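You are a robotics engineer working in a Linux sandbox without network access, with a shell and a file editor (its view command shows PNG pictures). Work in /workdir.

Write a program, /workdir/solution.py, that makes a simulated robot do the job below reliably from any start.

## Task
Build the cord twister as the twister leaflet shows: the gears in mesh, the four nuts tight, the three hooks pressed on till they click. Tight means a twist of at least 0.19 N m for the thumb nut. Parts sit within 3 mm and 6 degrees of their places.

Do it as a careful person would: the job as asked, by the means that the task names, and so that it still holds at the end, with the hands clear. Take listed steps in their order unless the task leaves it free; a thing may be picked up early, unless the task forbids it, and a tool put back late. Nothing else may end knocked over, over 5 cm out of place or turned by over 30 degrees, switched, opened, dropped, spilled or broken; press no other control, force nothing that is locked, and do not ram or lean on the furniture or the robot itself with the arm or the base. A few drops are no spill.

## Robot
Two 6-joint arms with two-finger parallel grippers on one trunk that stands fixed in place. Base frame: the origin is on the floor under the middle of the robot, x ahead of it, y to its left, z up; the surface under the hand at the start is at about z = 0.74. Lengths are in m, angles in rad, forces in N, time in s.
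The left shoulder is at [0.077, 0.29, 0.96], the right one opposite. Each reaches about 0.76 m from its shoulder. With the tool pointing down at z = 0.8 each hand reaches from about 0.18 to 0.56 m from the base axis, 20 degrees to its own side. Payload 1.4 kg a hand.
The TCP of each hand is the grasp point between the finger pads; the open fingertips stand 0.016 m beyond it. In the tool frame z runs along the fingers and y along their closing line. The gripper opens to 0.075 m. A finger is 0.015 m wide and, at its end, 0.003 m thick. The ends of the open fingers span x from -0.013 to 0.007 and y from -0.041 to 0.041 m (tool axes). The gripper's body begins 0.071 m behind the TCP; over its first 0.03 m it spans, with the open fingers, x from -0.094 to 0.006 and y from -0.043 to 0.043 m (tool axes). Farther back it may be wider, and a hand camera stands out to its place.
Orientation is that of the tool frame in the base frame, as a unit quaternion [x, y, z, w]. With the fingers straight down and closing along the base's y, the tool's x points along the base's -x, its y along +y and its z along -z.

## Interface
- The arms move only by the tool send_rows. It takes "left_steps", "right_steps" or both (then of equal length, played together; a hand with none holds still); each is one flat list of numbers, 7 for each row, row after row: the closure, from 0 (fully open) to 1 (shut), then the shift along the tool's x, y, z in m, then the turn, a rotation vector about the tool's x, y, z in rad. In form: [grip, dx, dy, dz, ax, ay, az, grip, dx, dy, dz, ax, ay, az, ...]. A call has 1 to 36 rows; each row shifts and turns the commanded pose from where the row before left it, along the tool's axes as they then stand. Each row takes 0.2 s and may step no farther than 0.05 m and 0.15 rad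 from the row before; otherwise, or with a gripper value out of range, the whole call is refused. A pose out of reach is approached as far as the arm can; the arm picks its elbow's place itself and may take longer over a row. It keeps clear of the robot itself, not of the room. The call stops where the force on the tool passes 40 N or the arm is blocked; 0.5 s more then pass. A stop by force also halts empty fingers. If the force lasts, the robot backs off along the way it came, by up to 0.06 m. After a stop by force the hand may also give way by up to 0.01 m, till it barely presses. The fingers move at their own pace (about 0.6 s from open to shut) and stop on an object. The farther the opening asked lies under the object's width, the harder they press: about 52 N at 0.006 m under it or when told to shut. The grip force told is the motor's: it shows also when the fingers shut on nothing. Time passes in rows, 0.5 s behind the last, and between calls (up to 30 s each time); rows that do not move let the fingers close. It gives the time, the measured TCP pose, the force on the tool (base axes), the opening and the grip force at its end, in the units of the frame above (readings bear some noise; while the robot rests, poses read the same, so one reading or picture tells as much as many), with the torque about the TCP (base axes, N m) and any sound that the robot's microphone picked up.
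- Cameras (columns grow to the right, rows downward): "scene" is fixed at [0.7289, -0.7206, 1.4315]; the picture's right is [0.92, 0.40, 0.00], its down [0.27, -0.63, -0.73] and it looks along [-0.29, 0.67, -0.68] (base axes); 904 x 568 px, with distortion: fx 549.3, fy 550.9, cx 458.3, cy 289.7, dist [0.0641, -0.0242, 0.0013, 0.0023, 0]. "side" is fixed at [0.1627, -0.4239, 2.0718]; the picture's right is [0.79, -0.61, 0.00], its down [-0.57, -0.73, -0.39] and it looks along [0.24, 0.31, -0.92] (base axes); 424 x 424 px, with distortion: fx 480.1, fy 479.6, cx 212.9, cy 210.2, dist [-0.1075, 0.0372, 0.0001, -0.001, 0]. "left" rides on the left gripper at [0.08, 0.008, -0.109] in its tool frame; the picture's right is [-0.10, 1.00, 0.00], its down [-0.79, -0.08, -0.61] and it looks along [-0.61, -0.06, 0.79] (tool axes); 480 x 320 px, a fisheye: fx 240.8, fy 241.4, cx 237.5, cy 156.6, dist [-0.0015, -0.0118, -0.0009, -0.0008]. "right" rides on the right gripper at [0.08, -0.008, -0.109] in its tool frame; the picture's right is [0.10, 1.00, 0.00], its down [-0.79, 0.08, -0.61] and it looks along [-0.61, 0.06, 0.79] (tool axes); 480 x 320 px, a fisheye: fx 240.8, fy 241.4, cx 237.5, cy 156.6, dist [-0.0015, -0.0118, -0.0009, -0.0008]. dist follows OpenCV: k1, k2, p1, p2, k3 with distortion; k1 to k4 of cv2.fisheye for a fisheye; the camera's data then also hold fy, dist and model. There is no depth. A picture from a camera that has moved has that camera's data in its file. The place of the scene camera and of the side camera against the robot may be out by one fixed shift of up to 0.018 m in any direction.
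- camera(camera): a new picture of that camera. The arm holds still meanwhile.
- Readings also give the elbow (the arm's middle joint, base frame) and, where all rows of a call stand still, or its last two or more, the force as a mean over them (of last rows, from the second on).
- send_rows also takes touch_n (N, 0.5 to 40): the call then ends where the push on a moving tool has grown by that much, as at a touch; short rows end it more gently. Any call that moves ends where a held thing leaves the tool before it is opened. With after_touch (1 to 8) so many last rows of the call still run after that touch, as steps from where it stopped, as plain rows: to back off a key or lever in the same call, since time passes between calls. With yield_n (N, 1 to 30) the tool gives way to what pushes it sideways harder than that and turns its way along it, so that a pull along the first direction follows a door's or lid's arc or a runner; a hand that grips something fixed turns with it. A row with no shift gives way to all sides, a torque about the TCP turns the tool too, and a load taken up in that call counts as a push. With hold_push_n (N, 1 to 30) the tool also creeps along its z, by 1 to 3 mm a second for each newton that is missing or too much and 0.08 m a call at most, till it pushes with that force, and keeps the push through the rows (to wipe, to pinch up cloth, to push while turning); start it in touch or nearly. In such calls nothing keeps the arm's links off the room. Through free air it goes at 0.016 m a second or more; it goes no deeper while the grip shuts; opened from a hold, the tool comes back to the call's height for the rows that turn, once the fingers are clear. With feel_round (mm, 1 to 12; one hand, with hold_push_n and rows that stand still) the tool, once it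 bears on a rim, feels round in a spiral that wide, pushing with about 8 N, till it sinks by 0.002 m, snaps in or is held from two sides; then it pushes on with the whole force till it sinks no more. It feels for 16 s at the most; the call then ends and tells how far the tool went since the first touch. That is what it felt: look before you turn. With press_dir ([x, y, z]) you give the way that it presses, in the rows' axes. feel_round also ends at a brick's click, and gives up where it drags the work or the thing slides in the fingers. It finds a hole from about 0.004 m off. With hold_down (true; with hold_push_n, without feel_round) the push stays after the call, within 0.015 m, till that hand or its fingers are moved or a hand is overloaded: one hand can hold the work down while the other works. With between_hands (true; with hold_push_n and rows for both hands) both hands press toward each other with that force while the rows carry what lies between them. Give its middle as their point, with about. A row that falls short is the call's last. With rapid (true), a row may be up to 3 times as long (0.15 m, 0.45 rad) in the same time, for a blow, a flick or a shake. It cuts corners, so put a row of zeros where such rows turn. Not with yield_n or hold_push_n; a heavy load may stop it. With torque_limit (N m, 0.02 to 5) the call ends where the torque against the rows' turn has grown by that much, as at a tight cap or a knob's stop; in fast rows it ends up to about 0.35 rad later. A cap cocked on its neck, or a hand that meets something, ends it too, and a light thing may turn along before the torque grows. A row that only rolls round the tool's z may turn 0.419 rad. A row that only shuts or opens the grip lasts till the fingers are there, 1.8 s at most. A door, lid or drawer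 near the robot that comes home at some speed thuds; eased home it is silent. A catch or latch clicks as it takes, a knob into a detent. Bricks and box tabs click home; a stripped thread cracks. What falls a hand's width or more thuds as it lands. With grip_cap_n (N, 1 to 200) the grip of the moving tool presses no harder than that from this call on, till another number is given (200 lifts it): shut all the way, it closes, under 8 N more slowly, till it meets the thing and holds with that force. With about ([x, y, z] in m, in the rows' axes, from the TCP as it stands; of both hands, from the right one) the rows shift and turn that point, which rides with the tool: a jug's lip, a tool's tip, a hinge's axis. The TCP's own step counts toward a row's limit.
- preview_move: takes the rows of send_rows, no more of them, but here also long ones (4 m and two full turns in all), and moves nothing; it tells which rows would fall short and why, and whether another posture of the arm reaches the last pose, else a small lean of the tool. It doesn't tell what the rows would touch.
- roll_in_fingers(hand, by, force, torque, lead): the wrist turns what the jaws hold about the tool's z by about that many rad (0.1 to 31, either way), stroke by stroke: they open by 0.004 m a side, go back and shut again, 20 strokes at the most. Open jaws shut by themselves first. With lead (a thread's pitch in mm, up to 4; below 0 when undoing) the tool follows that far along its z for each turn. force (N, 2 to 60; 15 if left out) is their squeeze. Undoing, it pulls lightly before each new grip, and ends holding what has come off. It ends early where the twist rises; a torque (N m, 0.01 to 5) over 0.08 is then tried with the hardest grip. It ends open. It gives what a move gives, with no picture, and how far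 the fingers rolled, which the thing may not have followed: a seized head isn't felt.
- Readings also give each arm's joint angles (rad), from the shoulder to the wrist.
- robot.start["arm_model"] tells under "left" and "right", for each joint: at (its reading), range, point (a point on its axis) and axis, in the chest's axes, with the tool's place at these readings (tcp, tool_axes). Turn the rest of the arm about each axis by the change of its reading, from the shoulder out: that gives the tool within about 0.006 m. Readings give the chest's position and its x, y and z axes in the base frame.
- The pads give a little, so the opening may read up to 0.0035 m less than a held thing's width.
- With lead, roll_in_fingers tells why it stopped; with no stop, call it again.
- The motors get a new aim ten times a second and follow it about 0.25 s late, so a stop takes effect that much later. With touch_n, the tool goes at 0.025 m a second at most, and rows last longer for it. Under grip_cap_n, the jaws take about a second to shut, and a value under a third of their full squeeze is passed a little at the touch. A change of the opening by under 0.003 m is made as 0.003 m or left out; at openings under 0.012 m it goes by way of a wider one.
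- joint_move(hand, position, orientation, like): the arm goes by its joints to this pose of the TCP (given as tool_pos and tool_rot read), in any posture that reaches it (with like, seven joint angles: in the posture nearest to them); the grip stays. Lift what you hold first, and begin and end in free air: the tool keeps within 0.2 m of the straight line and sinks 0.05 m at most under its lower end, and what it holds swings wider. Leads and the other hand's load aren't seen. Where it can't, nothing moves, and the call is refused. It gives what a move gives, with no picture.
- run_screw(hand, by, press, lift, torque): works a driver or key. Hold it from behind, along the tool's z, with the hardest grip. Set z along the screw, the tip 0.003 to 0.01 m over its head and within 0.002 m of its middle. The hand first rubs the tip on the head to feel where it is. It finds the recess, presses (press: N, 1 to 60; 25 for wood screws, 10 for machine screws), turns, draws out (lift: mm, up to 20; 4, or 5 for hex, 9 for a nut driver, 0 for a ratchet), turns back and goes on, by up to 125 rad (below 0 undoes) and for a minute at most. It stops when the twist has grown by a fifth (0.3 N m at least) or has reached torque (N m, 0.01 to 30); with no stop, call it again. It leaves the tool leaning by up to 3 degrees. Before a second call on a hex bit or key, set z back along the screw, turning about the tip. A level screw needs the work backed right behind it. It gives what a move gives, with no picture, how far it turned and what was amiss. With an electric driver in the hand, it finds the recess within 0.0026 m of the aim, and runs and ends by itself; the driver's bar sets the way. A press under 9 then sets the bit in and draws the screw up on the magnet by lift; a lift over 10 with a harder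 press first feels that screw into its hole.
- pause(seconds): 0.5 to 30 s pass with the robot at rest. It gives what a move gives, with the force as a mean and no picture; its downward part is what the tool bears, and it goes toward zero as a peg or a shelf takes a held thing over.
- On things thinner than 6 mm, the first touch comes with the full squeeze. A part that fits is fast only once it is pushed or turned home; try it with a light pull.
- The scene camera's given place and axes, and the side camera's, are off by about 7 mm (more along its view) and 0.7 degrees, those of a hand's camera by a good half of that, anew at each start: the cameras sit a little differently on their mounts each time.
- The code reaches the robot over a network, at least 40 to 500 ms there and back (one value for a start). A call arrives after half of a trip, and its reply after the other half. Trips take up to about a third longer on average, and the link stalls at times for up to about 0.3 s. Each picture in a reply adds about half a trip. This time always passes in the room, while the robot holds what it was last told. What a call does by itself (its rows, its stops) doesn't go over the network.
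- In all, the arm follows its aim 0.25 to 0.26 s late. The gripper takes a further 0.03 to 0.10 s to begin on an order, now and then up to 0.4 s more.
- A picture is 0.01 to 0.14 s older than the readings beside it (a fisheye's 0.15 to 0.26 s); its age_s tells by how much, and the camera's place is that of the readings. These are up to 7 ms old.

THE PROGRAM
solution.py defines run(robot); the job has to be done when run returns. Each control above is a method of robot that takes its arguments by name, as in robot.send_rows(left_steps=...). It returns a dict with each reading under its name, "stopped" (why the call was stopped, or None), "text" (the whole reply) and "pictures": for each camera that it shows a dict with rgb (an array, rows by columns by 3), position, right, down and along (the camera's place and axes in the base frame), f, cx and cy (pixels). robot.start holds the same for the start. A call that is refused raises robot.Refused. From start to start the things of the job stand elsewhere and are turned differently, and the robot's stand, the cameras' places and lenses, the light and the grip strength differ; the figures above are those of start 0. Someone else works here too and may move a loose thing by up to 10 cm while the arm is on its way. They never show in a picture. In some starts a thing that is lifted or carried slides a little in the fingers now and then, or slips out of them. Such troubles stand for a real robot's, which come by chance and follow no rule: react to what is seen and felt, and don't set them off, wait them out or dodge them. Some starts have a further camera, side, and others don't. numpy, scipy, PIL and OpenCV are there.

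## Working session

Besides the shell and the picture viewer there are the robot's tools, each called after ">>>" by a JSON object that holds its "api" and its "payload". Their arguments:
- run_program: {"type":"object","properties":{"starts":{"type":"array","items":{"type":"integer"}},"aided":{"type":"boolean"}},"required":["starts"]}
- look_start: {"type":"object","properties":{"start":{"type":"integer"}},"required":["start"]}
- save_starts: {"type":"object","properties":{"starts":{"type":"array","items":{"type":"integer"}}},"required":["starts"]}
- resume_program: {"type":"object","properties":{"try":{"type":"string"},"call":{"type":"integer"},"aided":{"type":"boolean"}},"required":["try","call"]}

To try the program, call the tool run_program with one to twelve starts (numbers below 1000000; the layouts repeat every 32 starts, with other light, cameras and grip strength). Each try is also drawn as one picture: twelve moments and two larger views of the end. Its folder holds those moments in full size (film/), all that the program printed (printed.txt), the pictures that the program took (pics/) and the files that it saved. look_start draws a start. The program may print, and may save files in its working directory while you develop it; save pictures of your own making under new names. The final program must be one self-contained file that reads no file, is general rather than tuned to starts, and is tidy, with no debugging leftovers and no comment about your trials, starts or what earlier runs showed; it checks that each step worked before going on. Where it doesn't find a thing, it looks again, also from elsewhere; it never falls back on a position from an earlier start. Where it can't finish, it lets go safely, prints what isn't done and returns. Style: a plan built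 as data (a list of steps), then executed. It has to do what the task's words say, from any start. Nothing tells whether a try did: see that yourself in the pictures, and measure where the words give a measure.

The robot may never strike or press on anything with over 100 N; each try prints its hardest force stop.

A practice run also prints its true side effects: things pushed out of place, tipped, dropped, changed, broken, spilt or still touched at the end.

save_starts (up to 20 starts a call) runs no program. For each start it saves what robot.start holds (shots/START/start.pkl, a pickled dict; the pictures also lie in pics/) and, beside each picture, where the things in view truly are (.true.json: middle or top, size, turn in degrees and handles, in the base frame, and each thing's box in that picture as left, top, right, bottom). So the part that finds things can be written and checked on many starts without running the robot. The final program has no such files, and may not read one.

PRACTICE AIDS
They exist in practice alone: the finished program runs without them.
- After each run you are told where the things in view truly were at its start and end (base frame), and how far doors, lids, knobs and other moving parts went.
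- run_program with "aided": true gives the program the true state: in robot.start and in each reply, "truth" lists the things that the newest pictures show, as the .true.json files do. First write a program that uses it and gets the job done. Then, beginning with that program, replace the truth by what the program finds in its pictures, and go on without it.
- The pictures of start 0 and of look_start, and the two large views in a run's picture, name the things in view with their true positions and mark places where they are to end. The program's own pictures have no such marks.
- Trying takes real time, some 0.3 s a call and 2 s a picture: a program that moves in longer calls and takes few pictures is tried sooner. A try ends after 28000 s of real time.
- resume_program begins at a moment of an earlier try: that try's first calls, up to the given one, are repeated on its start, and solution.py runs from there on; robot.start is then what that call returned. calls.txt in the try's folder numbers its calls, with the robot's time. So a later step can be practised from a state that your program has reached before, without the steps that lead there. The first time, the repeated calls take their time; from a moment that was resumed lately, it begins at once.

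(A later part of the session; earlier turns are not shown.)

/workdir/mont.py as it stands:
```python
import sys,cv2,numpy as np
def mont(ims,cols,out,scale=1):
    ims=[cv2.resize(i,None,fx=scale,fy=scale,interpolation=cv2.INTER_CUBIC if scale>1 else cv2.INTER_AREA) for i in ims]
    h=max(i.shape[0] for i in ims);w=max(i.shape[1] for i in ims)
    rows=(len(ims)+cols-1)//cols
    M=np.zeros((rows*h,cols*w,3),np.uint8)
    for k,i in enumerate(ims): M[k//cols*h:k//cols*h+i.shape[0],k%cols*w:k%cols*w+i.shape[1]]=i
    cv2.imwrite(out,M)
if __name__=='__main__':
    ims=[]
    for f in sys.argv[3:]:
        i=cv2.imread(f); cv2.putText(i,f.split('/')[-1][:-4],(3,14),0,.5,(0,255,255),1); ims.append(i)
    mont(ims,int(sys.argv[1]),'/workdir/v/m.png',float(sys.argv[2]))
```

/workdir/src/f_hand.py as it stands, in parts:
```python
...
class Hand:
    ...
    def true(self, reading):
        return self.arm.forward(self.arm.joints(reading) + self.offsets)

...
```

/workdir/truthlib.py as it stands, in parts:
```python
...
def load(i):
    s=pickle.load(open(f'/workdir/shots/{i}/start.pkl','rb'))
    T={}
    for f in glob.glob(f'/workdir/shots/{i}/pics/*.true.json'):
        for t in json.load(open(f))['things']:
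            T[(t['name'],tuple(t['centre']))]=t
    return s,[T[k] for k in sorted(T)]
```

```bash
cd /workdir && cat src/a_head.py src/b_arm.py src/c_shape.py src/d_parts.py
```

```text
"""Builds the cord twister with two arms, guided by the hand cameras."""
import itertools

import cv2
import numpy as np
from scipy.spatial import ConvexHull
from scipy.spatial.transform import Rotation

MM = 0.001
DEG = np.pi / 180
UP = np.array([0.0, 0.0, 1.0])


class Trouble(Exception):
    """A step did not work out; the message says what was seen or felt."""


# ---------------------------------------------------------------- poses

def unit(v):
    v = np.asarray(v, float)
    return v / (np.linalg.norm(v, axis=-1, keepdims=True) + 1e-12)


def wrap(angle, period=2 * np.pi):
    return (angle + period / 2) % period - period / 2


def turn(vector):
    """Rotation matrices of rotation vectors."""
    vector = np.array(vector, float)
    if vector.ndim == 1:
        return cv2.Rodrigues(vector)[0]
    return Rotation.from_rotvec(vector.reshape(-1, 3)).as_matrix().reshape(vector.shape + (3,))


def turn_vector(matrix):
    return Rotation.from_matrix(matrix[..., :3, :3]).as_rotvec()


def about(axis, angle):
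    return turn(np.multiply.outer(angle, np.eye(3)["xyz".index(axis)]))


def pose(rotation=np.eye(3), place=(0, 0, 0)):
    rotation, place = np.asarray(rotation, float), np.asarray(place, float)
    result = np.zeros(np.broadcast_shapes(rotation.shape[:-2], place.shape[:-1]) + (4, 4))
    result[..., :3, :3], result[..., :3, 3], result[..., 3, 3] = rotation, place, 1
    return result


def inverse(frame):
    back = np.swapaxes(frame[..., :3, :3], -1, -2)
    return pose(back, -(back @ frame[..., :3, 3:])[..., 0])


def apply(frame, points):
    moved = np.asarray(points, float) @ np.swapaxes(frame[..., :3, :3], -1, -2)
    return moved + (frame[..., None, :3, 3] if frame.ndim > 2 and np.ndim(points) > 1 else frame[..., :3, 3])


def shifted(frame, shift):
    return pose(frame[..., :3, :3], frame[..., :3, 3] + shift)


def nudged(frame, step):
    """The frame shifted by step[:3] and turned about its origin by step[3:], in its parent's axes."""
    step = np.asarray(step, float)
    return pose(turn(step[..., 3:]) @ frame[..., :3, :3], frame[..., :3, 3] + step[..., :3])


def difference(frame, other):
    """The step that nudges other into frame."""
    spin = turn_vector(frame[..., :3, :3] @ np.swapaxes(other[..., :3, :3], -1, -2))
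    return np.concatenate([frame[..., :3, 3] - other[..., :3, 3], spin], -1)


def swung(frame, centre, vector):
    """The frame turned about the point centre."""
    rotation = turn(vector)
    return pose(rotation, centre - rotation @ centre) @ frame


def heading(vector):
    return np.arctan2(vector[..., 1], vector[..., 0])


def tool_axes(yaw, tilt):
    """Fingers down, then tipped by tilt toward the heading yaw; the closing line stays level."""
    return about("z", yaw) @ about("y", np.pi - np.asarray(tilt))


def align(source, target):
    """The least rotation vector that takes the direction source to target."""
    axis = np.cross(unit(source), unit(target))
    return unit(axis) * np.arctan2(np.linalg.norm(axis), unit(source) @ unit(target))


def spread(place, spin):
    """Covariance of a pose from its standard deviations."""
    return np.diag(np.r_[np.broadcast_to(place, 3), np.broadcast_to(spin, 3)] ** 2.0)


def jacobian(function, x, h=1e-6):
    value = function(x)
    return value, np.stack([(function(x + h * e) - value) / h for e in np.eye(len(x))], -1)


def grid(*axes):
    return [a.ravel() for a in np.meshgrid(*axes, indexing="ij")]


# ---------------------------------------------------------------- arm

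class Arm:
    """Closed-form kinematics. Joints: heading, shoulder, elbow, wrist pitch, wrist sway, roll."""

    def __init__(self, model, chest):
        used = [0, 1, 3, 4, 5, 6]
        at, limits = np.array(model["at"])[used], np.array(model["range"])[used]
        point = np.array(model["point"])[used] + chest
        axes = Rotation.from_matrix(np.array(model["tool_axes"]).T).as_matrix()
        self.start = pose(axes, np.array(model["tcp"]) + chest)
        self.root = np.r_[point[0, :2], point[1, 2]]
        self.stand_off = np.linalg.norm(point[1] - self.root)
        self.upper, self.fore = np.linalg.norm(point[2:4] - point[1:3], axis=1)
        self.crook = at[2] - np.linalg.norm(align(point[2] - point[1], point[3] - point[2]))
        sway_axis = unit(np.array(model["axis"])[used][4])
        wrist = point[4] + sway_axis * ((point[3] - point[4]) @ sway_axis)
        self.neck = np.linalg.norm(wrist - point[3])
        self.reach = axes.T @ (self.start[:3, 3] - wrist) * [1, 0, 1]
        self.low = np.r_[-2.0, limits[1, 0], self.crook + 0.15, limits[3, 0], limits[4, 0] - np.pi / 2, limits[5, 0]]
        self.high = np.r_[2.0, limits[1:4, 1], limits[4, 1] - np.pi / 2, limits[5, 1]]

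    @staticmethod
    def _plane(angle):
        out = np.stack([np.cos(angle), np.sin(angle), 0 * angle], -1)
        return out, np.cross(UP, out), lambda a: np.sin(a)[..., None] * out + np.cos(a)[..., None] * UP

    def forward(self, joints):
        head, shoulder, elbow, pitch, sway, roll = np.moveaxis(np.asarray(joints, float), -1, 0)
        out, side, lean = self._plane(head)
        total = shoulder + elbow + pitch
        wrist = (self.root + self.stand_off * out + self.upper * lean(shoulder)
                 + self.fore * lean(shoulder + elbow - self.crook) + self.neck * lean(total))
        z = np.cos(sway)[..., None] * lean(total) + np.sin(sway)[..., None] * side
        level = lean(total + np.pi / 2)
        x = np.cos(roll)[..., None] * level + np.sin(roll)[..., None] * np.cross(z, level)
        axes = np.stack([x, np.cross(z, x), z], -1)
        return pose(axes, wrist + axes @ self.reach)

    def joints(self, frame):
        x, z = frame[..., :3, 0], frame[..., :3, 2]
        wrist = frame[..., :3, 3] - frame[..., :3, :3] @ self.reach - self.root
        head = heading(wrist)
        out, side, lean = self._plane(head)
        total = np.arctan2((z * out).sum(-1), z[..., 2]) % (2 * np.pi)
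        sway = np.arcsin(np.clip((z * side).sum(-1), -1, 1))
        level = lean(total + np.pi / 2)
        roll = np.arctan2((x * np.cross(z, level)).sum(-1), (x * level).sum(-1))
        link = wrist - self.stand_off * out - self.neck * lean(total)
        cosine = ((link ** 2).sum(-1) - self.upper ** 2 - self.fore ** 2) / (2 * self.upper * self.fore)
        bend = np.arccos(np.clip(cosine, -1, 1))
        shoulder = (np.arctan2((link * out).sum(-1), link[..., 2])
                    - np.arctan2(self.fore * np.sin(bend), self.upper + self.fore * np.cos(bend)))
        elbow = bend + self.crook
        return np.stack([head, shoulder, elbow, total - shoulder - elbow, sway, roll], -1)

    def margin(self, joints):
        """How far the nearest joint is from its end; below zero out of reach."""
        return np.minimum(joints - self.low, self.high - joints).min(-1)


# ---------------------------------------------------------------- shapes

def box(low, high):
    return np.array(list(itertools.product(*zip(low, high))), float)


def path_marks(points, spacing=2.0):
    """Evenly spread points with their directions along a polyline."""
    points = np.asarray(points, float)
    lengths = np.r_[0, np.cumsum(np.linalg.norm(np.diff(points, axis=0), axis=1))]
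    count = max(2, int(round(lengths[-1] / spacing)))
    at = (np.arange(count) + 0.5) * lengths[-1] / count
    piece = np.searchsorted(lengths, at) - 1
    direction = unit(points[piece + 1] - points[piece])
    return np.c_[points[piece] + direction * (at - lengths[piece])[:, None], direction]


def ring_marks(x, y, z, radius, spacing=2.0):
    count = max(10, int(2 * np.pi * radius / spacing))
    angle = (np.arange(count) + 0.5) * 2 * np.pi / count
    cos, sin = np.cos(angle), np.sin(angle)
    return np.c_[x + radius * cos, y + radius * sin, z + 0 * cos, -sin, cos, 0 * cos]


def square_marks(half_x, half_y, z, spacing=4.0):
    corners = [(half_x * a, half_y * b, z) for a, b in ((1, 1), (-1, 1), (-1, -1), (1, -1), (1, 1))]
    return np.vstack([path_marks(corners[i:i + 2], spacing)[1:-1] for i in range(4)])


class Shape:
    """A solid of upright cylinders (x, y, bottom, top, radius) and convex hulls, given in mm.

    marks are points and directions of its sharp edges. sides are the cylinders whose outline shows.
    """

    def __init__(self, cylinders=(), hulls=(), marks=(), sides=None):
        self.cylinders = np.array(cylinders, float).reshape(-1, 5) * MM
        self.sides = self.cylinders if sides is None else np.array(sides, float).reshape(-1, 5) * MM
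        self.corners = [np.array(corners, float) * MM for corners in hulls]
        self.hulls = [np.unique(ConvexHull(c).equations.round(7), axis=0) for c in self.corners]
        self.marks = np.vstack([np.zeros((0, 6)), *marks]) * [MM, MM, MM, 1, 1, 1]
        rims = [ring_marks(x, y, z, r, 5 * MM)[:, :3] for x, y, low, top, r in self.cylinders
                for z in np.linspace(low, top, 2 + int((top - low) / 0.012))]
        self.skin = np.vstack(rims + self.corners)
        self.middle = (self.skin.min(0) + self.skin.max(0)) / 2
        self.radius = np.linalg.norm(self.skin - self.middle, axis=1).max()

    def edges(self, eye):
        found = [self.marks]
        for x, y, low, top, radius in self.sides:
            offset = eye[:2] - (x, y)
            half = np.arccos(min(radius / (np.linalg.norm(offset) + 1e-9), 1))
            count = max(2, int((top - low) / (2 * MM)))
            z = low + (np.arange(count) + 0.5) * (top - low) / count
            for angle in heading(offset) + np.array([-half, half]):
                found.append(np.c_[0 * z + x + radius * np.cos(angle), 0 * z + y + radius * np.sin(angle),
                                   z, 0 * z, 0 * z, 0 * z + 1])
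        found = np.vstack(found)
        return found[:, :3], found[:, 3:]

    def hides(self, eye, points, grown=-0.2 * MM):
        """Which of the points lie behind the solid, seen from eye."""
        ray = points - eye
        ray = np.where(abs(ray) < 1e-9, 1e-9, ray)
        hidden = np.zeros(len(points), bool)
        for x, y, low, top, radius in self.cylinders:
            offset = eye[:2] - (x, y)
            a, b = (ray[:, :2] ** 2).sum(1), ray[:, :2] @ offset
            square = b * b - a * (offset @ offset - (radius + grown) ** 2)
            root = np.sqrt(np.maximum(square, 0))
            ends = np.sort((np.array([low - grown, top + grown]) - eye[2]) / ray[:, 2:], axis=1)
            enter, leave = np.maximum((-b - root) / a, ends[:, 0]), np.minimum((-b + root) / a, ends[:, 1])
            hidden |= (square > 0) & (np.maximum(enter, 0) < np.minimum(leave, 1))
        for planes in self.hulls:
            slope = ray @ planes[:, :3].T
            slope = np.where(abs(slope) < 1e-12, 1e-12, slope)
            cut = (grown - planes[:, :3] @ eye - planes[:, 3]) / slope
            hidden |= np.where(slope < 0, cut, 0).max(1) < np.where(slope > 0, cut, 1).min(1).clip(None, 1)
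        return hidden

    def distance(self, points):
        nearest = np.full(len(points), 1.0)
        for x, y, low, top, radius in self.cylinders:
            out = np.hypot(points[:, 0] - x, points[:, 1] - y) - radius
            over = np.maximum(low - points[:, 2], points[:, 2] - top)
            nearest = np.minimum(nearest, np.where((out > 0) & (over > 0), np.hypot(out, over), np.maximum(out, over)))
        for planes in self.hulls:
            nearest = np.minimum(nearest, (points @ planes[:, :3].T + planes[:, 3]).max(1))
        return nearest


class Body:
    """A shape at a pose that is known to within the covariance doubt."""

    def __init__(self, shape, frame, doubt=None):
        self.shape, self.frame, self.doubt = shape, frame, doubt

    @property
    def middle(self):
        return apply(self.frame, self.shape.middle)

    def hides(self, eye, points, **grown):
        back = inverse(self.frame)
        return self.shape.hides(apply(back, eye), apply(back, points), **grown)


# ---------------------------------------------------------------- the kit (mm)

BUSHES = [(0.0, 0.0)] + [(40.5 * np.cos(a), 40.5 * np.sin(a)) for a in np.radians([0, 120, 240])]
STUDS = [(58.0, 58.0), (58.0, -58.0), (-58.0, 58.0), (-58.0, -58.0)]
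BUSH_TOP, STUD_TOP = 12.2, 54.3

BASE = Shape(
    cylinders=[(x, y, 0, BUSH_TOP, 9.3) for x, y in BUSHES] + [(x, y, 0, STUD_TOP, 2.8) for x, y in STUDS],
    hulls=[box((-78, -78, -8), (78, 78, 0))],
    marks=[square_marks(78, 78, 0), square_marks(78, 78, -8)]
    + [ring_marks(x, y, z, r) for x, y in BUSHES for z, r in ((0, 9.3), (BUSH_TOP, 9.3), (BUSH_TOP, 3.5))],
    sides=[(x, y, 0, BUSH_TOP, 9.3) for x, y in BUSHES])
```

```bash
cd /workdir && cat src/e_vision.py src/f_hand.py dev/lib.py
```

```text
# ---------------------------------------------------------------- pictures

class Shot:
    """One picture with its lens, the camera's pose and the bodies of the hand that took it."""

    def __init__(self, picture):
        self.rgb = np.asarray(picture["rgb"])
        self.focal = np.array([picture["f"], picture.get("fy", picture["f"])], float)
        self.centre = np.array([picture["cx"], picture["cy"]], float)
        self.lens = np.array(picture.get("dist", np.zeros(5)), float)
        self.fisheye = picture.get("model") == "fisheye"
        axes = np.array([picture["right"], picture["down"], picture["along"]], float).T
        self.told = pose(Rotation.from_matrix(axes).as_matrix(), picture["position"])
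        self.frame, self.blockers = self.told, []
        self.image = cv2.GaussianBlur(self.rgb.astype(np.float32), (0, 0), 0.7)
        across, down = (cv2.Sobel(self.image, cv2.CV_32F, *order, scale=1 / 8) for order in ((1, 0), (0, 1)))
        xx, xy, yy = (across * across).sum(2), (across * down).sum(2), (down * down).sum(2)
        self.grain = np.sqrt(np.median(xx + yy))
        self.slant = np.dstack([xx - yy, 2 * xy]) / (xx + yy + (3 + 2 * self.grain) ** 2)[..., None]

    @property
    def eye(self):
        return self.frame[:3, 3]

    def pixels(self, points):
        local = (np.asarray(points) - self.eye) @ self.frame[:3, :3]
        x, y, z = np.moveaxis(local, -1, 0)
        k = self.lens
        if self.fisheye:
            radius = np.hypot(x, y) + 1e-12
            angle = np.arctan2(radius, z)
            square = np.minimum(angle * angle, 2)
            gain = angle * (1 + square * (k[0] + square * (k[1] + square * (k[2] + square * k[3])))) / radius
            return np.stack([x * gain, y * gain], -1) * self.focal + self.centre
        x, y = x / np.maximum(z, 1e-3), y / np.maximum(z, 1e-3)
        square = np.minimum(x * x + y * y, 1.5)
        gain = 1 + square * (k[0] + square * (k[1] + square * k[4]))
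        return np.stack([x * gain + 2 * k[2] * x * y + k[3] * (square + 2 * x * x),
                         y * gain + 2 * k[3] * x * y + k[2] * (square + 2 * y * y)], -1) * self.focal + self.centre

    def rays(self, pixels):
        matrix = np.array([[self.focal[0], 0, self.centre[0]], [0, self.focal[1], self.centre[1]], [0, 0, 1]])
        straighten = cv2.fisheye.undistortPoints if self.fisheye else cv2.undistortPoints
        flat = straighten(np.array(pixels, float).reshape(-1, 1, 2), matrix, self.lens).reshape(-1, 2)
        return unit(np.c_[flat, np.ones(len(flat))]) @ self.frame[:3, :3].T

    def on_level(self, pixels, z):
        rays = self.rays(pixels)
        return self.eye + rays * ((z - self.eye[2]) / np.minimum(rays[:, 2], -0.02))[:, None]

    def shows(self, points, others=()):
        """Which points are inside the picture and behind neither the hand nor the other bodies."""
        pixels = self.pixels(points)
        seen = ((pixels > 3) & (pixels < np.array(self.rgb.shape[1::-1]) - 4)).all(1)
        if self.fisheye:
            seen &= np.linalg.norm((pixels - self.centre) / self.focal, axis=1) < 1
        for body, grown in [(b, 1.5 * MM) for b in self.blockers] + [(b, -0.2 * MM) for b in others]:
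            if seen.any():
                rays, centre = points[seen] - self.eye, body.middle - self.eye
                along = np.clip(rays @ centre / (rays * rays).sum(1), 0, 1)
                if np.linalg.norm(along[:, None] * rays - centre, axis=1).min() < body.shape.radius + 2 * MM:
                    seen[seen] = ~body.hides(self.eye, points[seen], grown=grown)
        return seen

    def sample(self, pixels, image=None, smooth=cv2.INTER_LINEAR):
        image = self.image if image is None else image
        pixels = np.asarray(pixels, np.float32)
        flat = pixels.reshape(-1, 1, 2) if pixels.ndim < 3 else pixels
        values = cv2.remap(image, flat, None, smooth, borderMode=cv2.BORDER_REPLICATE)
        return values.reshape(pixels.shape[:-1] + image.shape[2:])

    def outline(self, body, others=()):
        """The body's visible edge points, their pixels and edge normals, and the share in view."""
        eye = apply(inverse(body.frame), self.eye)
        local, directions = body.shape.edges(eye)
        facing = ~body.shape.hides(eye, local)
        local, directions = local[facing], directions[facing]
        seen = self.shows(apply(body.frame, local), others)
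        local, directions = local[seen], directions[seen]
        pixels = self.pixels(apply(body.frame, local))
        along = unit(self.pixels(apply(body.frame, local + 1e-4 * directions)) - pixels)
        return local, pixels, np.c_[-along[:, 1], along[:, 0]], seen.mean()

    def agreement(self, pixels, normals):
        """Per edge point, from 1 on an edge that runs the right way to -1 on one that runs across."""
        double = np.c_[normals[:, 0] ** 2 - normals[:, 1] ** 2, 2 * normals[:, 0] * normals[:, 1]]
        return (self.sample(pixels, self.slant) * double).sum(-1)

    def nearest_edges(self, pixels, normals, sigma):
        """Offsets to the likeliest edge along each normal, and how much each one counts."""
        steps = np.arange(-np.ceil(2.5 * sigma) - 0.5, np.ceil(2.5 * sigma) + 0.51, 0.5)
        lines = pixels[:, None] + steps[:, None] * normals[:, None]
        along = np.c_[normals[:, 1], -normals[:, 0]][:, None]
        colour = sum(self.sample(lines + k * along, smooth=cv2.INTER_CUBIC) for k in (-1, 0, 1)) / 3
        slope, steps = np.linalg.norm(colour[:, 2:] - colour[:, :-2], axis=2), steps[1:-1]
        peak = (slope[:, 1:-1] >= slope[:, :-2]) & (slope[:, 1:-1] > slope[:, 2:])
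        score = peak * np.minimum(slope[:, 1:-1], 25) * np.exp(-0.5 * (steps[1:-1] / sigma) ** 2)
        row, best = np.arange(len(pixels)), score.argmax(1) + 1
        before, top, after = slope[row, best - 1], slope[row, best], slope[row, best + 1]
        offsets = steps[best] + np.clip(0.25 * (before - after) / np.minimum(before - 2 * top + after, -1e-6), -1, 1)
        return offsets, (score.max(1) > 0) * np.clip((top - 1 - self.grain) / 8, 0, 1)

    def match(self, body, others=()):
        """How well the body's outline lies on edges of the picture (0 to 1), and the share in view."""
        _, pixels, normals, share = self.outline(body, others)
        if len(pixels) < 8:
            return 0.0, 0.0
        offsets, weights = self.nearest_edges(pixels, normals, 1.0)
        straight = self.agreement(pixels + offsets[:, None] * normals, normals)
        return float(np.mean(weights * np.exp(-(offsets / 1.1) ** 2) * np.clip(straight * 2, 0, 1))), share

    def slide(self, body, others=()):
        """The body moved across the line of sight, within its doubt, to where its outline fits best."""
        _, pixels, normals, _ = self.outline(body, others)
        middle = body.middle
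        _, gain = jacobian(lambda step: self.pixels(middle + step), np.zeros(3))
        blur = gain @ body.doubt[:3, :3] @ gain.T + np.eye(2)
        reach = np.minimum(np.ceil(3 * np.sqrt(np.diag(blur))), 30)
        if len(pixels) < 8:
            return body.frame
        shifts = np.stack(grid(*[np.arange(-r, r + 1) for r in reach]), -1)
        thin = slice(None, None, 1 + len(pixels) // 200)
        score = self.agreement(pixels[thin] + shifts[:, None], normals[thin]).mean(1)
        score -= 0.012 * (shifts @ np.linalg.inv(blur) * shifts).sum(1)
        return shifted(body.frame, body.doubt[:3, :3] @ gain.T @ np.linalg.solve(blur - 0.99 * np.eye(2), shifts[score.argmax()]))


def fit(body, shots, others=(), start=None, sigmas=(2.5, 1.8, 1.3, 1.0, 1.0), noise=1.2):
    """The body's pose and doubt after matching its edges in the shots, weighed against what was known."""
    moved = Body(body.shape, body.frame if start is None else start)
    known = np.linalg.inv(body.doubt)
    normal = known
    for sigma in sigmas:
        found = []
        for shot in shots:
            local, pixels, normals, _ = shot.outline(moved, others)
            if len(local) >= 8:
                offsets, weights = shot.nearest_edges(pixels, normals, sigma)
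                targets = pixels + offsets[:, None] * normals
                weights = weights * np.clip(0.3 + 1.5 * shot.agreement(targets, normals), 0.05, 1)
                found.append((shot, local, normals, targets, weights))
        for _ in range(2):
            normal, pull = known, known @ difference(moved.frame, body.frame)
            for shot, local, normals, targets, weights in found:
                points = apply(moved.frame, local)
                miss, slope = jacobian(lambda s: ((shot.pixels(points + s) - targets) * normals).sum(1), np.zeros(3))
                slope = np.c_[slope, np.cross(points - moved.frame[:3, 3], slope)]
                weights = weights / (1 + (miss / (0.5 * sigma)) ** 2) / noise ** 2
                normal, pull = normal + slope.T @ (weights[:, None] * slope), pull + slope.T @ (weights * miss)
            moved.frame = nudged(moved.frame, -np.linalg.solve(normal, pull))
    moved.doubt = np.linalg.inv(normal)
    return moved


def track(body, shot, others=()):
    """Follows a body into a new shot. Gives the body, how well it matches, and the share in view."""
    tries = [fit(body, [shot], others, start) for start in (body.frame, shot.slide(body, others))]
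    scores = [shot.match(found, others) for found in tries]
    best = int(scores[1][0] > scores[0][0] + 0.02)
    return tries[best], *scores[best]


# ---------------------------------------------------------------- hand

FINGER_BACK = np.array([(-7.2, 0, 16), (-17.7, 0, 5), (-27.2, 0, -10), (-36.6, 0, -25), (-46.9, 0, -40)])
FINGER_OUTSIDE = np.array([(6.3, 2.3, 16), (6.8, 4.2, 3), (6.7, 6.6, -10), (8.4, 9.4, -22), (8.6, 14.7, -35),
                           (9.0, 20.3, -50)])
# Cross sections of a finger: z, then from and to in x, then its thickness.
FINGER_CUTS = np.array([(16, -7, 6.5, 3), (3, -17, 7, 4.8), (-10, -27, 7, 7.2), (-22, -35, 8, 10), (-40, -49, 9, 18),
                        (-55, -72, 9, 23), (-71, -94, 9, 25)])
OPENING = 75 * MM


def hand_shape(width):
    """Fingers and palm, as they block the hand camera's view."""
    hulls = [box((-94, -46, -105), (9, 46, -66))]
    for side, (a, b) in itertools.product((1, -1), ((0, 2), (2, 3), (3, 6))):
        hulls.append([(x, side * (width / MM / 2 + y), z) for z, back, front, thick in FINGER_CUTS[[a, b]]
                      for x in (back, front) for y in (0.6, thick)])
    return Shape(hulls=hulls)


def hand_balls(width, camera):
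    """Balls (x, y, z, radius) that fill the fingers, the palm, the wrist and the camera on its rod."""
    balls = []
    for z in (14.5, 11, 7, 3, -2, -7, -13, -20, -28, -38, -49, -61):
        back, front, thick = (np.interp(-z, -FINGER_CUTS[:, 0], FINGER_CUTS[:, k]) for k in (1, 2, 3))
        radius = thick / 2
        count = int(np.ceil((front - back - thick) / max(3.5, 1.3 * radius))) + 1
        balls += [(x, side * (width / MM / 2 + radius), z, radius)
                  for x in np.linspace(back + radius, front - radius, count) for side in (1, -1)]
    balls += [(x, y, -84, 16) for x in np.linspace(-80, -8, 5) for y in np.linspace(-34, 34, 5)]
    balls += [(-44, 0, z, 36) for z in (-120, -150, -180)] + [(-44, 0, -225, 48), (-95, 0, -168, 40)]
    lens = camera[:3, 3] / MM
    housing = lens - 4 * camera[:3, 2]
    balls += [(*(housing + camera[:3, :3] @ corner), 8) for corner in box((-6, -6, -6), (6, 6, 6))]
    balls += [(*(lens + share * (np.array([-44, 0, -112]) - lens)), 6) for share in np.linspace(0.12, 0.75, 9)]
    return np.array(balls) * MM


class Hand:
    """Moves one arm. Its public poses are true ones; the motors' readings differ by the joint offsets."""

    def __init__(self, robot, side):
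        start = robot.start
        self.robot, self.side = robot, side
        self.arm = Arm(start["arm_model"][side], np.array(start["chest position"]))
        self.told_mount = inverse(self.arm.start) @ Shot(start["pictures"][side]).told
        self.mount, self.offsets = self.told_mount, np.zeros(6)
        self.command, self.adrift = self.arm.start, 0
        self.gap, self.load = OPENING, None
        self.note(start)

    def note(self, reply):
        self.reply = reply
        self.reading = pose(Rotation.from_quat(reply[self.side + "_tool_rot"]).as_matrix(),
                            reply[self.side + "_tool_pos"])
        self.width = reply[self.side + "_grip_width"]
        self.force = np.array(reply[self.side + "_contact_force"])

    def true(self, reading):
        return self.arm.forward(self.arm.joints(reading) + self.offsets)

    def joints(self, frame):
        return self.arm.joints(frame) - self.offsets

    def frame_at(self, joints):
        return self.arm.forward(joints + self.offsets)

    def margin(self, frame):
        return self.arm.margin(self.joints(frame))

    @property
    def frame(self):
        return self.true(self.reading)

    @property
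    def aim(self):
        return self.true(self.command)

    def rows(self, frames, gaps, stride, twist):
        """Rows that take the command through the frames, none longer than stride or twist."""
        rows, command = [], self.command
        for target, gap in zip(self.arm.forward(self.joints(np.array(frames))), gaps):
            step = difference(target, command)
            count = int(np.ceil(max(np.linalg.norm(step[:3]) / stride, np.linalg.norm(step[3:]) / twist, 1e-9)))
            for _ in range(count):
                local = command[:3, :3].T @ step.reshape(2, 3).T / count
                command = nudged(command, step / count)
                rows.append(([float(np.clip(1 - gap / OPENING, 0, 1)), *local.T.ravel().tolist()], command))
        return rows

    def play(self, frames, gaps=None, rest=0, stride=0.045, twist=0.14, **options):
        """Commands the frames in turn and rests for some rows. Gives why it stopped early, if it did."""
        frames = list(frames) + [frames[-1]] * rest
        gaps = list(np.broadcast_to(self.gap if gaps is None else gaps, len(frames) - rest))
        rows = self.rows(frames, gaps + gaps[-1:] * rest, stride, twist)
        for first in range(0, len(rows), 36):
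            chunk = rows[first:first + 36]
            reply = self.robot.send_rows(**{self.side + "_steps": [x for row, _ in chunk for x in row]}, **options)
            self.note(reply)
            self.command, self.gap = chunk[-1][1], (1 - chunk[-1][0][0]) * OPENING
            if reply["stopped"]:
                self.command, self.adrift = self.reading, 3
                return reply["stopped"]
        return None

    def go(self, frames, rest=0, **options):
        """Moves through free air."""
        stopped = self.play(frames, rest=rest, **options)
        if stopped:
            raise Trouble(f"the {self.side} hand was stopped: {stopped}")

    def settle(self, target, within=0.5 * MM, tries=4):
        """Corrects for the joints' friction till the hand is at the target."""
        for _ in range(tries):
            miss = difference(target, self.frame)
            if np.linalg.norm(miss[:3]) < within and np.linalg.norm(miss[3:]) < 12 * within:
                break
            self.go([nudged(self.aim, miss)], rest=1)

    def set_gap(self, gap, **options):
        self.go([self.aim], gaps=gap, **options)

    def look(self):
        shot = Shot(self.robot.camera(camera=self.side)["pictures"][self.side])
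        shot.reading, shot.width = shot.told @ inverse(self.told_mount), self.width
        self.place_shot(shot)
        return shot

    def place_shot(self, shot):
        shot.tool = self.true(shot.reading)
        shot.frame = shot.tool @ self.mount
        shot.blockers = [Body(hand_shape(shot.width), shot.tool)]


def find_mount(hand, shots):
    """The camera's true place on the hand, and its doubt, from the outline of the dark fingers."""
    def outline(shot, mount):
        shot.frame = mount
        marks, inward = [], []
        for side in (1, -1):
            for line, way in ((FINGER_BACK, side), (FINGER_OUTSIDE, -side)):
                if line is FINGER_OUTSIDE or shot.width > 30 * MM:
                    marks.append(path_marks((line + (0, shot.width / MM / 2 + 0.6, 0)) * (1, side, 1), 2.5))
                    inward += [way] * len(marks[-1])
        points, directions = np.vstack(marks)[:, :3] * MM, np.vstack(marks)[:, 3:]
        pixels = shot.pixels(points)
        along = unit(shot.pixels(points + 1e-4 * directions) - pixels)
        normals = np.c_[-along[:, 1], along[:, 0]]
        return points, pixels, normals * (np.sign(normals[:, 0]) * inward)[:, None]

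    def darkening(shot, pixels, normals, half):
        return (shot.sample(pixels - half * normals) - shot.sample(pixels + half * normals)).mean(-1)

    shifts = np.stack(grid(np.arange(-24, 25.0), np.arange(-24, 25.0)), -1)
    score = 0
    for shot in shots:
        _, pixels, normals = outline(shot, hand.told_mount)
        score = score + darkening(shot, pixels + shifts[:, None], normals, 3).clip(-30, 30).mean(1)
    sideways = -shifts[score.argmax()] / shots[0].focal * np.linalg.norm(hand.told_mount[:3, 3])
    mount = shifted(hand.told_mount, hand.told_mount[:3, :2] @ sideways)
    known = np.linalg.inv(spread(4 * MM, 0.35 * DEG))
    for sigma in (5, 4, 3, 2, 1.5, 1, 1):
        normal, pull = known, known @ difference(mount, hand.told_mount)
        for shot in shots:
            points, pixels, normals = outline(shot, mount)
            steps = np.arange(-2 * sigma, 2 * sigma + 0.01, 0.1)
            contrast = darkening(shot, pixels + steps[:, None, None] * normals, normals, 0.8)
            best = (contrast * np.exp(-0.1 * (steps / sigma) ** 2)[:, None]).argmax(0)
            targets = pixels + steps[best, None] * normals

            def misses(step):
                shot.frame = nudged(mount, step)
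                return ((shot.pixels(points) - targets) * normals).sum(1)

            miss, slope = jacobian(misses, np.zeros(6))
            weights = np.clip(contrast.max(0) / 12 - 0.2, 0, 1) / (1 + (miss / (0.6 * sigma)) ** 2) / len(shots)
            normal, pull = normal + slope.T @ (weights[:, None] * slope), pull + slope.T @ (weights * miss)
        mount = nudged(mount, -np.linalg.solve(normal, pull))
    return mount, np.linalg.inv(normal)

import glob,sys,pickle,os,time
sys.path[:0]=['/workdir']
exec(compile(''.join(open(f).read() for f in sorted(glob.glob('/workdir/src/*.py'))),'/workdir/dev/_all.py','exec'))
open('/workdir/dev/_all.py','w').write(''.join(open(f).read() for f in sorted(glob.glob('/workdir/src/*.py'))))
from mont import mont
np.set_printoptions(precision=4,suppress=True,linewidth=200)
def draw(shot,bodies,z=3,others=(),centre=None,half=60,gamma=1):
    im=cv2.resize(shot.rgb[:,:,::-1],None,fx=z,fy=z,interpolation=cv2.INTER_CUBIC)
    if gamma!=1: im=(255*(im/255.)**gamma).astype(np.uint8)
    for k,b in enumerate(bodies):
        for u in shot.outline(b,others)[1]: cv2.circle(im,tuple(int(round(x)) for x in (u+.5)*z-.5),1,[(255,0,255),(0,255,255),(255,255,0)][k%3],-1)
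    if centre is not None:
        u=shot.pixels(centre) if len(centre)==3 else np.array(centre,float)
        im=cv2.getRectSubPix(im,(int(2*half*z),int(2*half*z)),tuple(np.clip(np.round(u*z),0,np.array(im.shape[1::-1])-1)))
    return im
```

View /workdir/start0/pics/000_scene.png

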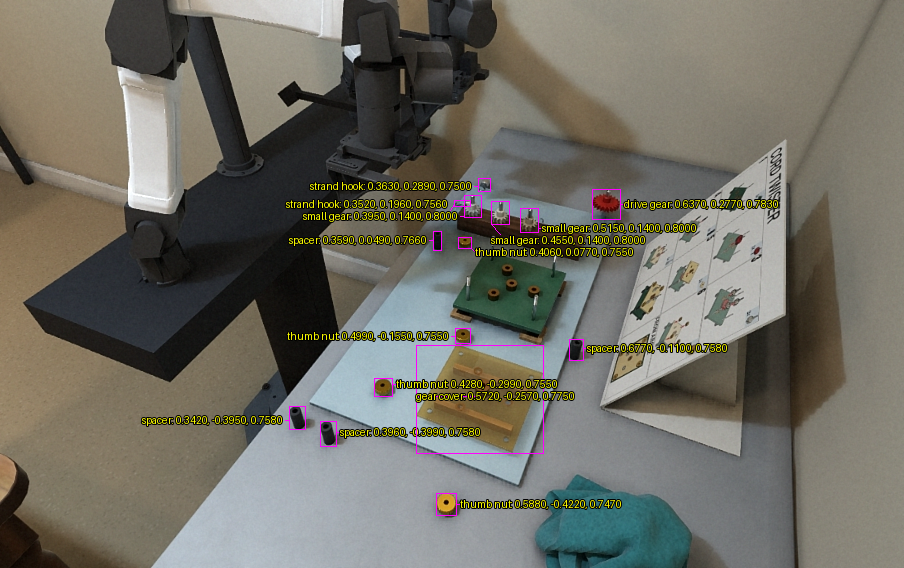

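```bash
cd /workdir && cat dev/t5.py dev/t8.py dev/xlib.py solution.py; cat mont.py; ls runs/006_start5/pics | head -80; ls runs/004_start5/pics | grep png; python3 -c "
import json;d=json.load(open('shots/5/pics/000_scene.true.json'));print(json.dumps(d)[:1500])"
```

```text
import sys; sys.path[:0]=['/workdir','/workdir/dev']
from e0 import *
from mont import mont
def tagged(run):
    L=pickle.load(open(f'/workdir/runs/{run}/log.pkl','rb'))
    return L[0][1],[(l[4],l[1],Cam(l[2]['pictures'][l[1]]),l[3]) for l in L if l[0]=='pic']
if __name__=='__main__':
  ims=[]
  for run in('006_start5','006_start22'):
    st,P=tagged(run);print([p[0] for p in P])
    tr=lambda n:[np.array(t['centre']) for t in st['truth'] if t['name']==n]
    C=dict(drive=tr('drive gear')[0],small=tr('small gear')[1],hook=tr('strand hook')[1],nut=tr('thumb nut')[2],spacer=tr('spacer')[1])
    for tag,h,c,r in P:
        if tag in C:
            u=c.proj(ap(inv(c.T),C[tag]));ims.append(cv2.getRectSubPix(c.rgb[:,:,::-1].copy(),(110,110),tuple(u)))
  mont(ims,10,'/workdir/v/a.png',1.7)
  mont([c.rgb[:,:,::-1] for t,h,c,r in P if t=='hand'],3,'/workdir/v/b.png',1.3)
exec(open('/workdir/dev/lib.py').read())
class R: pass
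F=pickle.load(open('/workdir/dev/basefits.pkl','rb'))
for run in('005_start5','005_start7','005_start0','005_start3'):
    L=pickle.load(open(f'/workdir/runs/{run}/log.pkl','rb'));r=R();r.start=L[0][1]
    H={h:Hand(r,h) for h in('left','right')};S={h:[] for h in H}
    for l in L:
        if l[0]=='pic' and l[1] in H:
            s=Shot(l[2]['pictures'][l[1]]);s.reading=s.told@inverse(H[l[1]].told_mount);s.width=.075;S[l[1]].append(s)
    for h in H:
        for sub in(S[h][:1],S[h][:5],S[h][5:10]):
            t=time.time();m,c=find_mount(H[h],sub);d=difference(m,H[h].told_mount);Rm=H[h].told_mount[:3,:3]
            print(run,h,(Rm.T@d[:3]*1e3).round(2),np.degrees(Rm.T@d[3:]).round(2),(np.sqrt(np.diag(c))*1e3).round(1),round(time.time()-t,2))
import numpy as np, pickle, time, sys, os
from scipy.spatial.transform import Rotation as Rot
np.set_printoptions(precision=4,suppress=True,linewidth=200)
def tool(yaw,tilt,roll=0):
    return (Rot.from_euler('z',yaw,degrees=True)*Rot.from_euler('y',180-tilt,degrees=True)*Rot.from_euler('z',roll,degrees=True)).as_matrix()
class X:
    def __init__(s,robot):
        s.robot=robot; st=robot.start; s.LOG=[('start',st)]; s.last=st
        s.cmd={h:(np.array(st[h+'_tool_pos']),Rot.from_quat(st[h+'_tool_rot']).as_matrix()) for h in('left','right')}
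        s.grip={'left':0,'right':0}
    def go(s,h,p,R,g=None,tag='',hold=0,**kw):
        if g is not None: s.grip[h]=g
        p0,R0=s.cmd[h]; p=np.array(p,float)
        rv=Rot.from_matrix(R0.T@R).as_rotvec()
        n=max(1,int(np.ceil(max(np.linalg.norm(p-p0)/.04,np.linalg.norm(rv)/.14))))
        rows=[];Rc=R0
        for i in range(n):
            rows+=[s.grip[h],*(Rc.T@(p-p0)/n),*(rv/n)]
            Rc=Rc@Rot.from_rotvec(rv/n).as_matrix()
        rows+=[s.grip[h],0,0,0,0,0,0]*hold
        r=s.robot.send_rows(**{h+'_steps':[float(x) for x in rows]},**kw)
        s.cmd[h]=(p,R); s.last=r
        pm=np.array(r[h+'_tool_pos']);Rm=Rot.from_quat(r[h+'_tool_rot']).as_matrix()
        s.say(tag,h,n,'t',r['time'],'err',((pm-p)*1000).round(1),np.degrees(Rot.from_matrix(Rm@R.T).as_rotvec()).round(1),r[h+'_contact_force'],r['stopped'],r[h+'_grip_width'])
        s.LOG.append(('go',h,p,R,{k:v for k,v in r.items() if k!='pictures'}))
        return r
    def say(s,*a): print(*a,file=open('log.txt','a'))
    def pic(s,c,tag=None):
        r=s.robot.camera(camera=c)
        s.LOG.append(('pic',c,r,{k:v for k,v in s.last.items() if k!='pictures'},tag)); return r
    def save(s): pickle.dump(s.LOG,open('log.pkl','wb'))
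import sys; sys.path.insert(0,'/workdir/dev'); sys.path.insert(0,'/workdir')
from xlib import *
from kin0 import Arm
def run(robot):
    x=X(robot); st=robot.start
    tr=lambda n:[np.array(t['centre']) for t in st['truth'] if t['name']==n]
    c=tr('gear cover')[0]
    B=np.array([c[0]-.03,c[1]+.215,.776])
    rng=np.random.default_rng(2)
    for h,o,sg in(('left','right',1),('right','left',-1)):
        x.go(o,[.25,-sg*.35,1.0],tool(0,0))
        A=Arm(st['arm_model'][h],np.array(st['chest position']))
        x.go(h,[.42,sg*.3,.93],tool(0,-12))
        for g in(0,.3,.55,.8,1):
            x.go(h,*x.cmd[h],g=g,hold=4); x.pic(h,'finger')
        x.grip[h]=0
        T=[('base',B,6)]
        if h=='left': T+=[('drive',tr('drive gear')[0],8),('small',tr('small gear')[1],8),('hook',tr('strand hook')[1],8)]
        else: T+=[('cover',c,10),('nut',tr('thumb nut')[2],6),('spacer',tr('spacer')[1],6)]
        for tag,P,N in T:
            head=np.degrees(np.arctan2(P[1]-sg*.3,P[0]-.06)); n=0;V=[]
            for k in range(3000):
                yaw=head+rng.uniform(-100,100); tilt=rng.uniform(-10,45)
                p=P+[rng.uniform(-.12,.1),rng.uniform(-.12,.12),0]; p[2]=rng.uniform(.86,.9)+(.04 if tag=='base' else 0)
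                R=tool(yaw,tilt)
                cam=p+R@[.08,0,-.109]
                if cam[2]<.87 or p[0]>B[0]+.12 and abs(p[1]-B[1])<.25: continue
                d=R.T@(P-cam); L=np.linalg.norm(d); d/=L
                a=np.degrees(np.arctan2(-d[0],d[2])); b=np.degrees(np.arcsin(d[1]))
                if not(12<a<32 and abs(b)<25 and L<(.25 if tag in('base','cover') else .19)): continue
                q,e=A.ik(p,R,np.array([0,1,1.5,.5,1.57,0]))
                if e>1e-4 or q[2]<.5: continue
                V.append((yaw,p,R))
                if len(V)==N: break
            for yaw,p,R in sorted(V,key=lambda v:v[0]):
                x.go(h,p,R,hold=3); x.pic(h,tag)
        x.go(h,[.25,sg*.35,1.0],tool(0,0))
    x.go('left',[.33,.12,.93],tool(0,0),g=1,hold=3)
    for p,R in(([.33,.02,.90],tool(90,50)),([.30,.02,.92],tool(80,50)),([.36,.02,.95],tool(85,50))):
        x.go('right',p,R,hold=3); x.pic('right','hand')
    x.save()
import sys,cv2,numpy as np
def mont(ims,cols,out,scale=1):
    ims=[cv2.resize(i,None,fx=scale,fy=scale,interpolation=cv2.INTER_CUBIC if scale>1 else cv2.INTER_AREA) for i in ims]
    h=max(i.shape[0] for i in ims);w=max(i.shape[1] for i in ims)
    rows=(len(ims)+cols-1)//cols
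    M=np.zeros((rows*h,cols*w,3),np.uint8)
    for k,i in enumerate(ims): M[k//cols*h:k//cols*h+i.shape[0],k%cols*w:k%cols*w+i.shape[1]]=i
    cv2.imwrite(out,M)
if __name__=='__main__':
    ims=[]
    for f in sys.argv[3:]:
        i=cv2.imread(f); cv2.putText(i,f.split('/')[-1][:-4],(3,14),0,.5,(0,255,255),1); ims.append(i)
    mont(ims,int(sys.argv[1]),'/workdir/v/m.png',float(sys.argv[2]))
000_left.json
000_left.png
000_right.json
000_right.png
000_scene.json
000_scene.png
000_side.json
000_side.png
005_left.json
005_left.png
007_left.json
007_left.png
010_left.json
010_left.png
012_left.json
012_left.png
015_left.json
015_left.png
017_left.json
017_left.png
020_left.json
020_left.png
022_left.json
022_left.png
025_left.json
025_left.png
027_left.json
027_left.png
030_left.json
030_left.png
032_left.json
032_left.png
035_left.json
035_left.png
037_left.json
037_left.png
040_left.json
040_left.png
042_left.json
042_left.png
045_left.json
045_left.png
047_left.json
047_left.png
050_left.json
050_left.png
052_left.json
052_left.png
055_left.json
055_left.png
061_right.json
061_right.png
063_right.json
063_right.png
066_right.json
066_right.png
068_right.json
068_right.png
071_right.json
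071_right.png
073_right.json
073_right.png
076_right.json
076_right.png
078_right.json
078_right.png
081_right.json
081_right.png
083_right.json
083_right.png
085_right.json
085_right.png
088_right.json
088_right.png
090_right.json
090_right.png
092_right.json
092_right.png
095_right.json
095_right.png
000_left.png
000_right.png
000_scene.png
000_side.png
008_left.png
013_left.png
014_scene.png
016_left.png
018_left.png
021_left.png
023_left.png
024_scene.png
027_left.png
031_left.png
034_left.png
037_left.png
039_left.png
041_left.png
044_left.png
046_left.png
048_left.png
051_left.png
054_left.png
058_right.png
060_right.png
061_scene.png
063_right.png
065_right.png
066_scene.png
{"time_s": 0.0, "things": [{"name": "drive gear", "centre": [0.539, 0.395, 0.783], "size": [0.054, 0.054, 0.07], "yaw": 103.0, "tilt": 0, "foot_top_z": [0.748, 0.818], "box": [586, 220, 615, 252]}, {"name": "small gear", "centre": [0.415, 0.29, 0.8], "size": [0.034, 0.034, 0.052], "yaw": -90.0, "tilt": 0, "foot_top_z": [0.774, 0.826], "box": [519, 234, 538, 259]}, {"name": "small gear", "centre": [0.355, 0.29, 0.8], "size": [0.034, 0.034, 0.052], "yaw": -90.0, "tilt": 0, "foot_top_z": [0.774, 0.826], "box": [487, 231, 505, 256]}, {"name": "small gear", "centre": [0.295, 0.29, 0.8], "size": [0.034, 0.034, 0.052], "yaw": -90.0, "tilt": 0, "foot_top_z": [0.774, 0.826], "box": [457, 227, 475, 251]}, {"name": "spacer", "centre": [0.373, -0.033, 0.766], "size": [0.016, 0.016, 0.036], "yaw": 15.0, "tilt": 0, "foot_top_z": [0.748, 0.783], "box": [464, 353, 475, 378]}, {"name": "spacer", "centre": [0.323, -0.025, 0.766], "size": [0.016, 0.016, 0.036], "yaw": -96.0, "tilt": 0, "foot_top_z": [0.748, 0.783], "box": [433, 346, 444, 369]}, {"name": "spacer", "centre": [0.312, -0.184, 0.766], "size": [0.016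, 0.016, 0.036], "yaw": 34.0, "tilt": 0, "foot_top_z": [0.748, 0.783], "box": [397, 412, 409, 439]}, {"name": "spacer", "centre": [0.307, -0.138, 0.766], "size": [0.016, 0.016, 0.036], "yaw": 159.0, "tilt": 0, "foot_top_z": [0.748, 0.783], "box": [402, 391, 415, 416]}, {"name": "gear cover", "centre": [0.472, -0.107, 0.775], "size": [0.144, 0.144, 0.023], "yaw": -90.0, "tilt": 0, "foot_to
```

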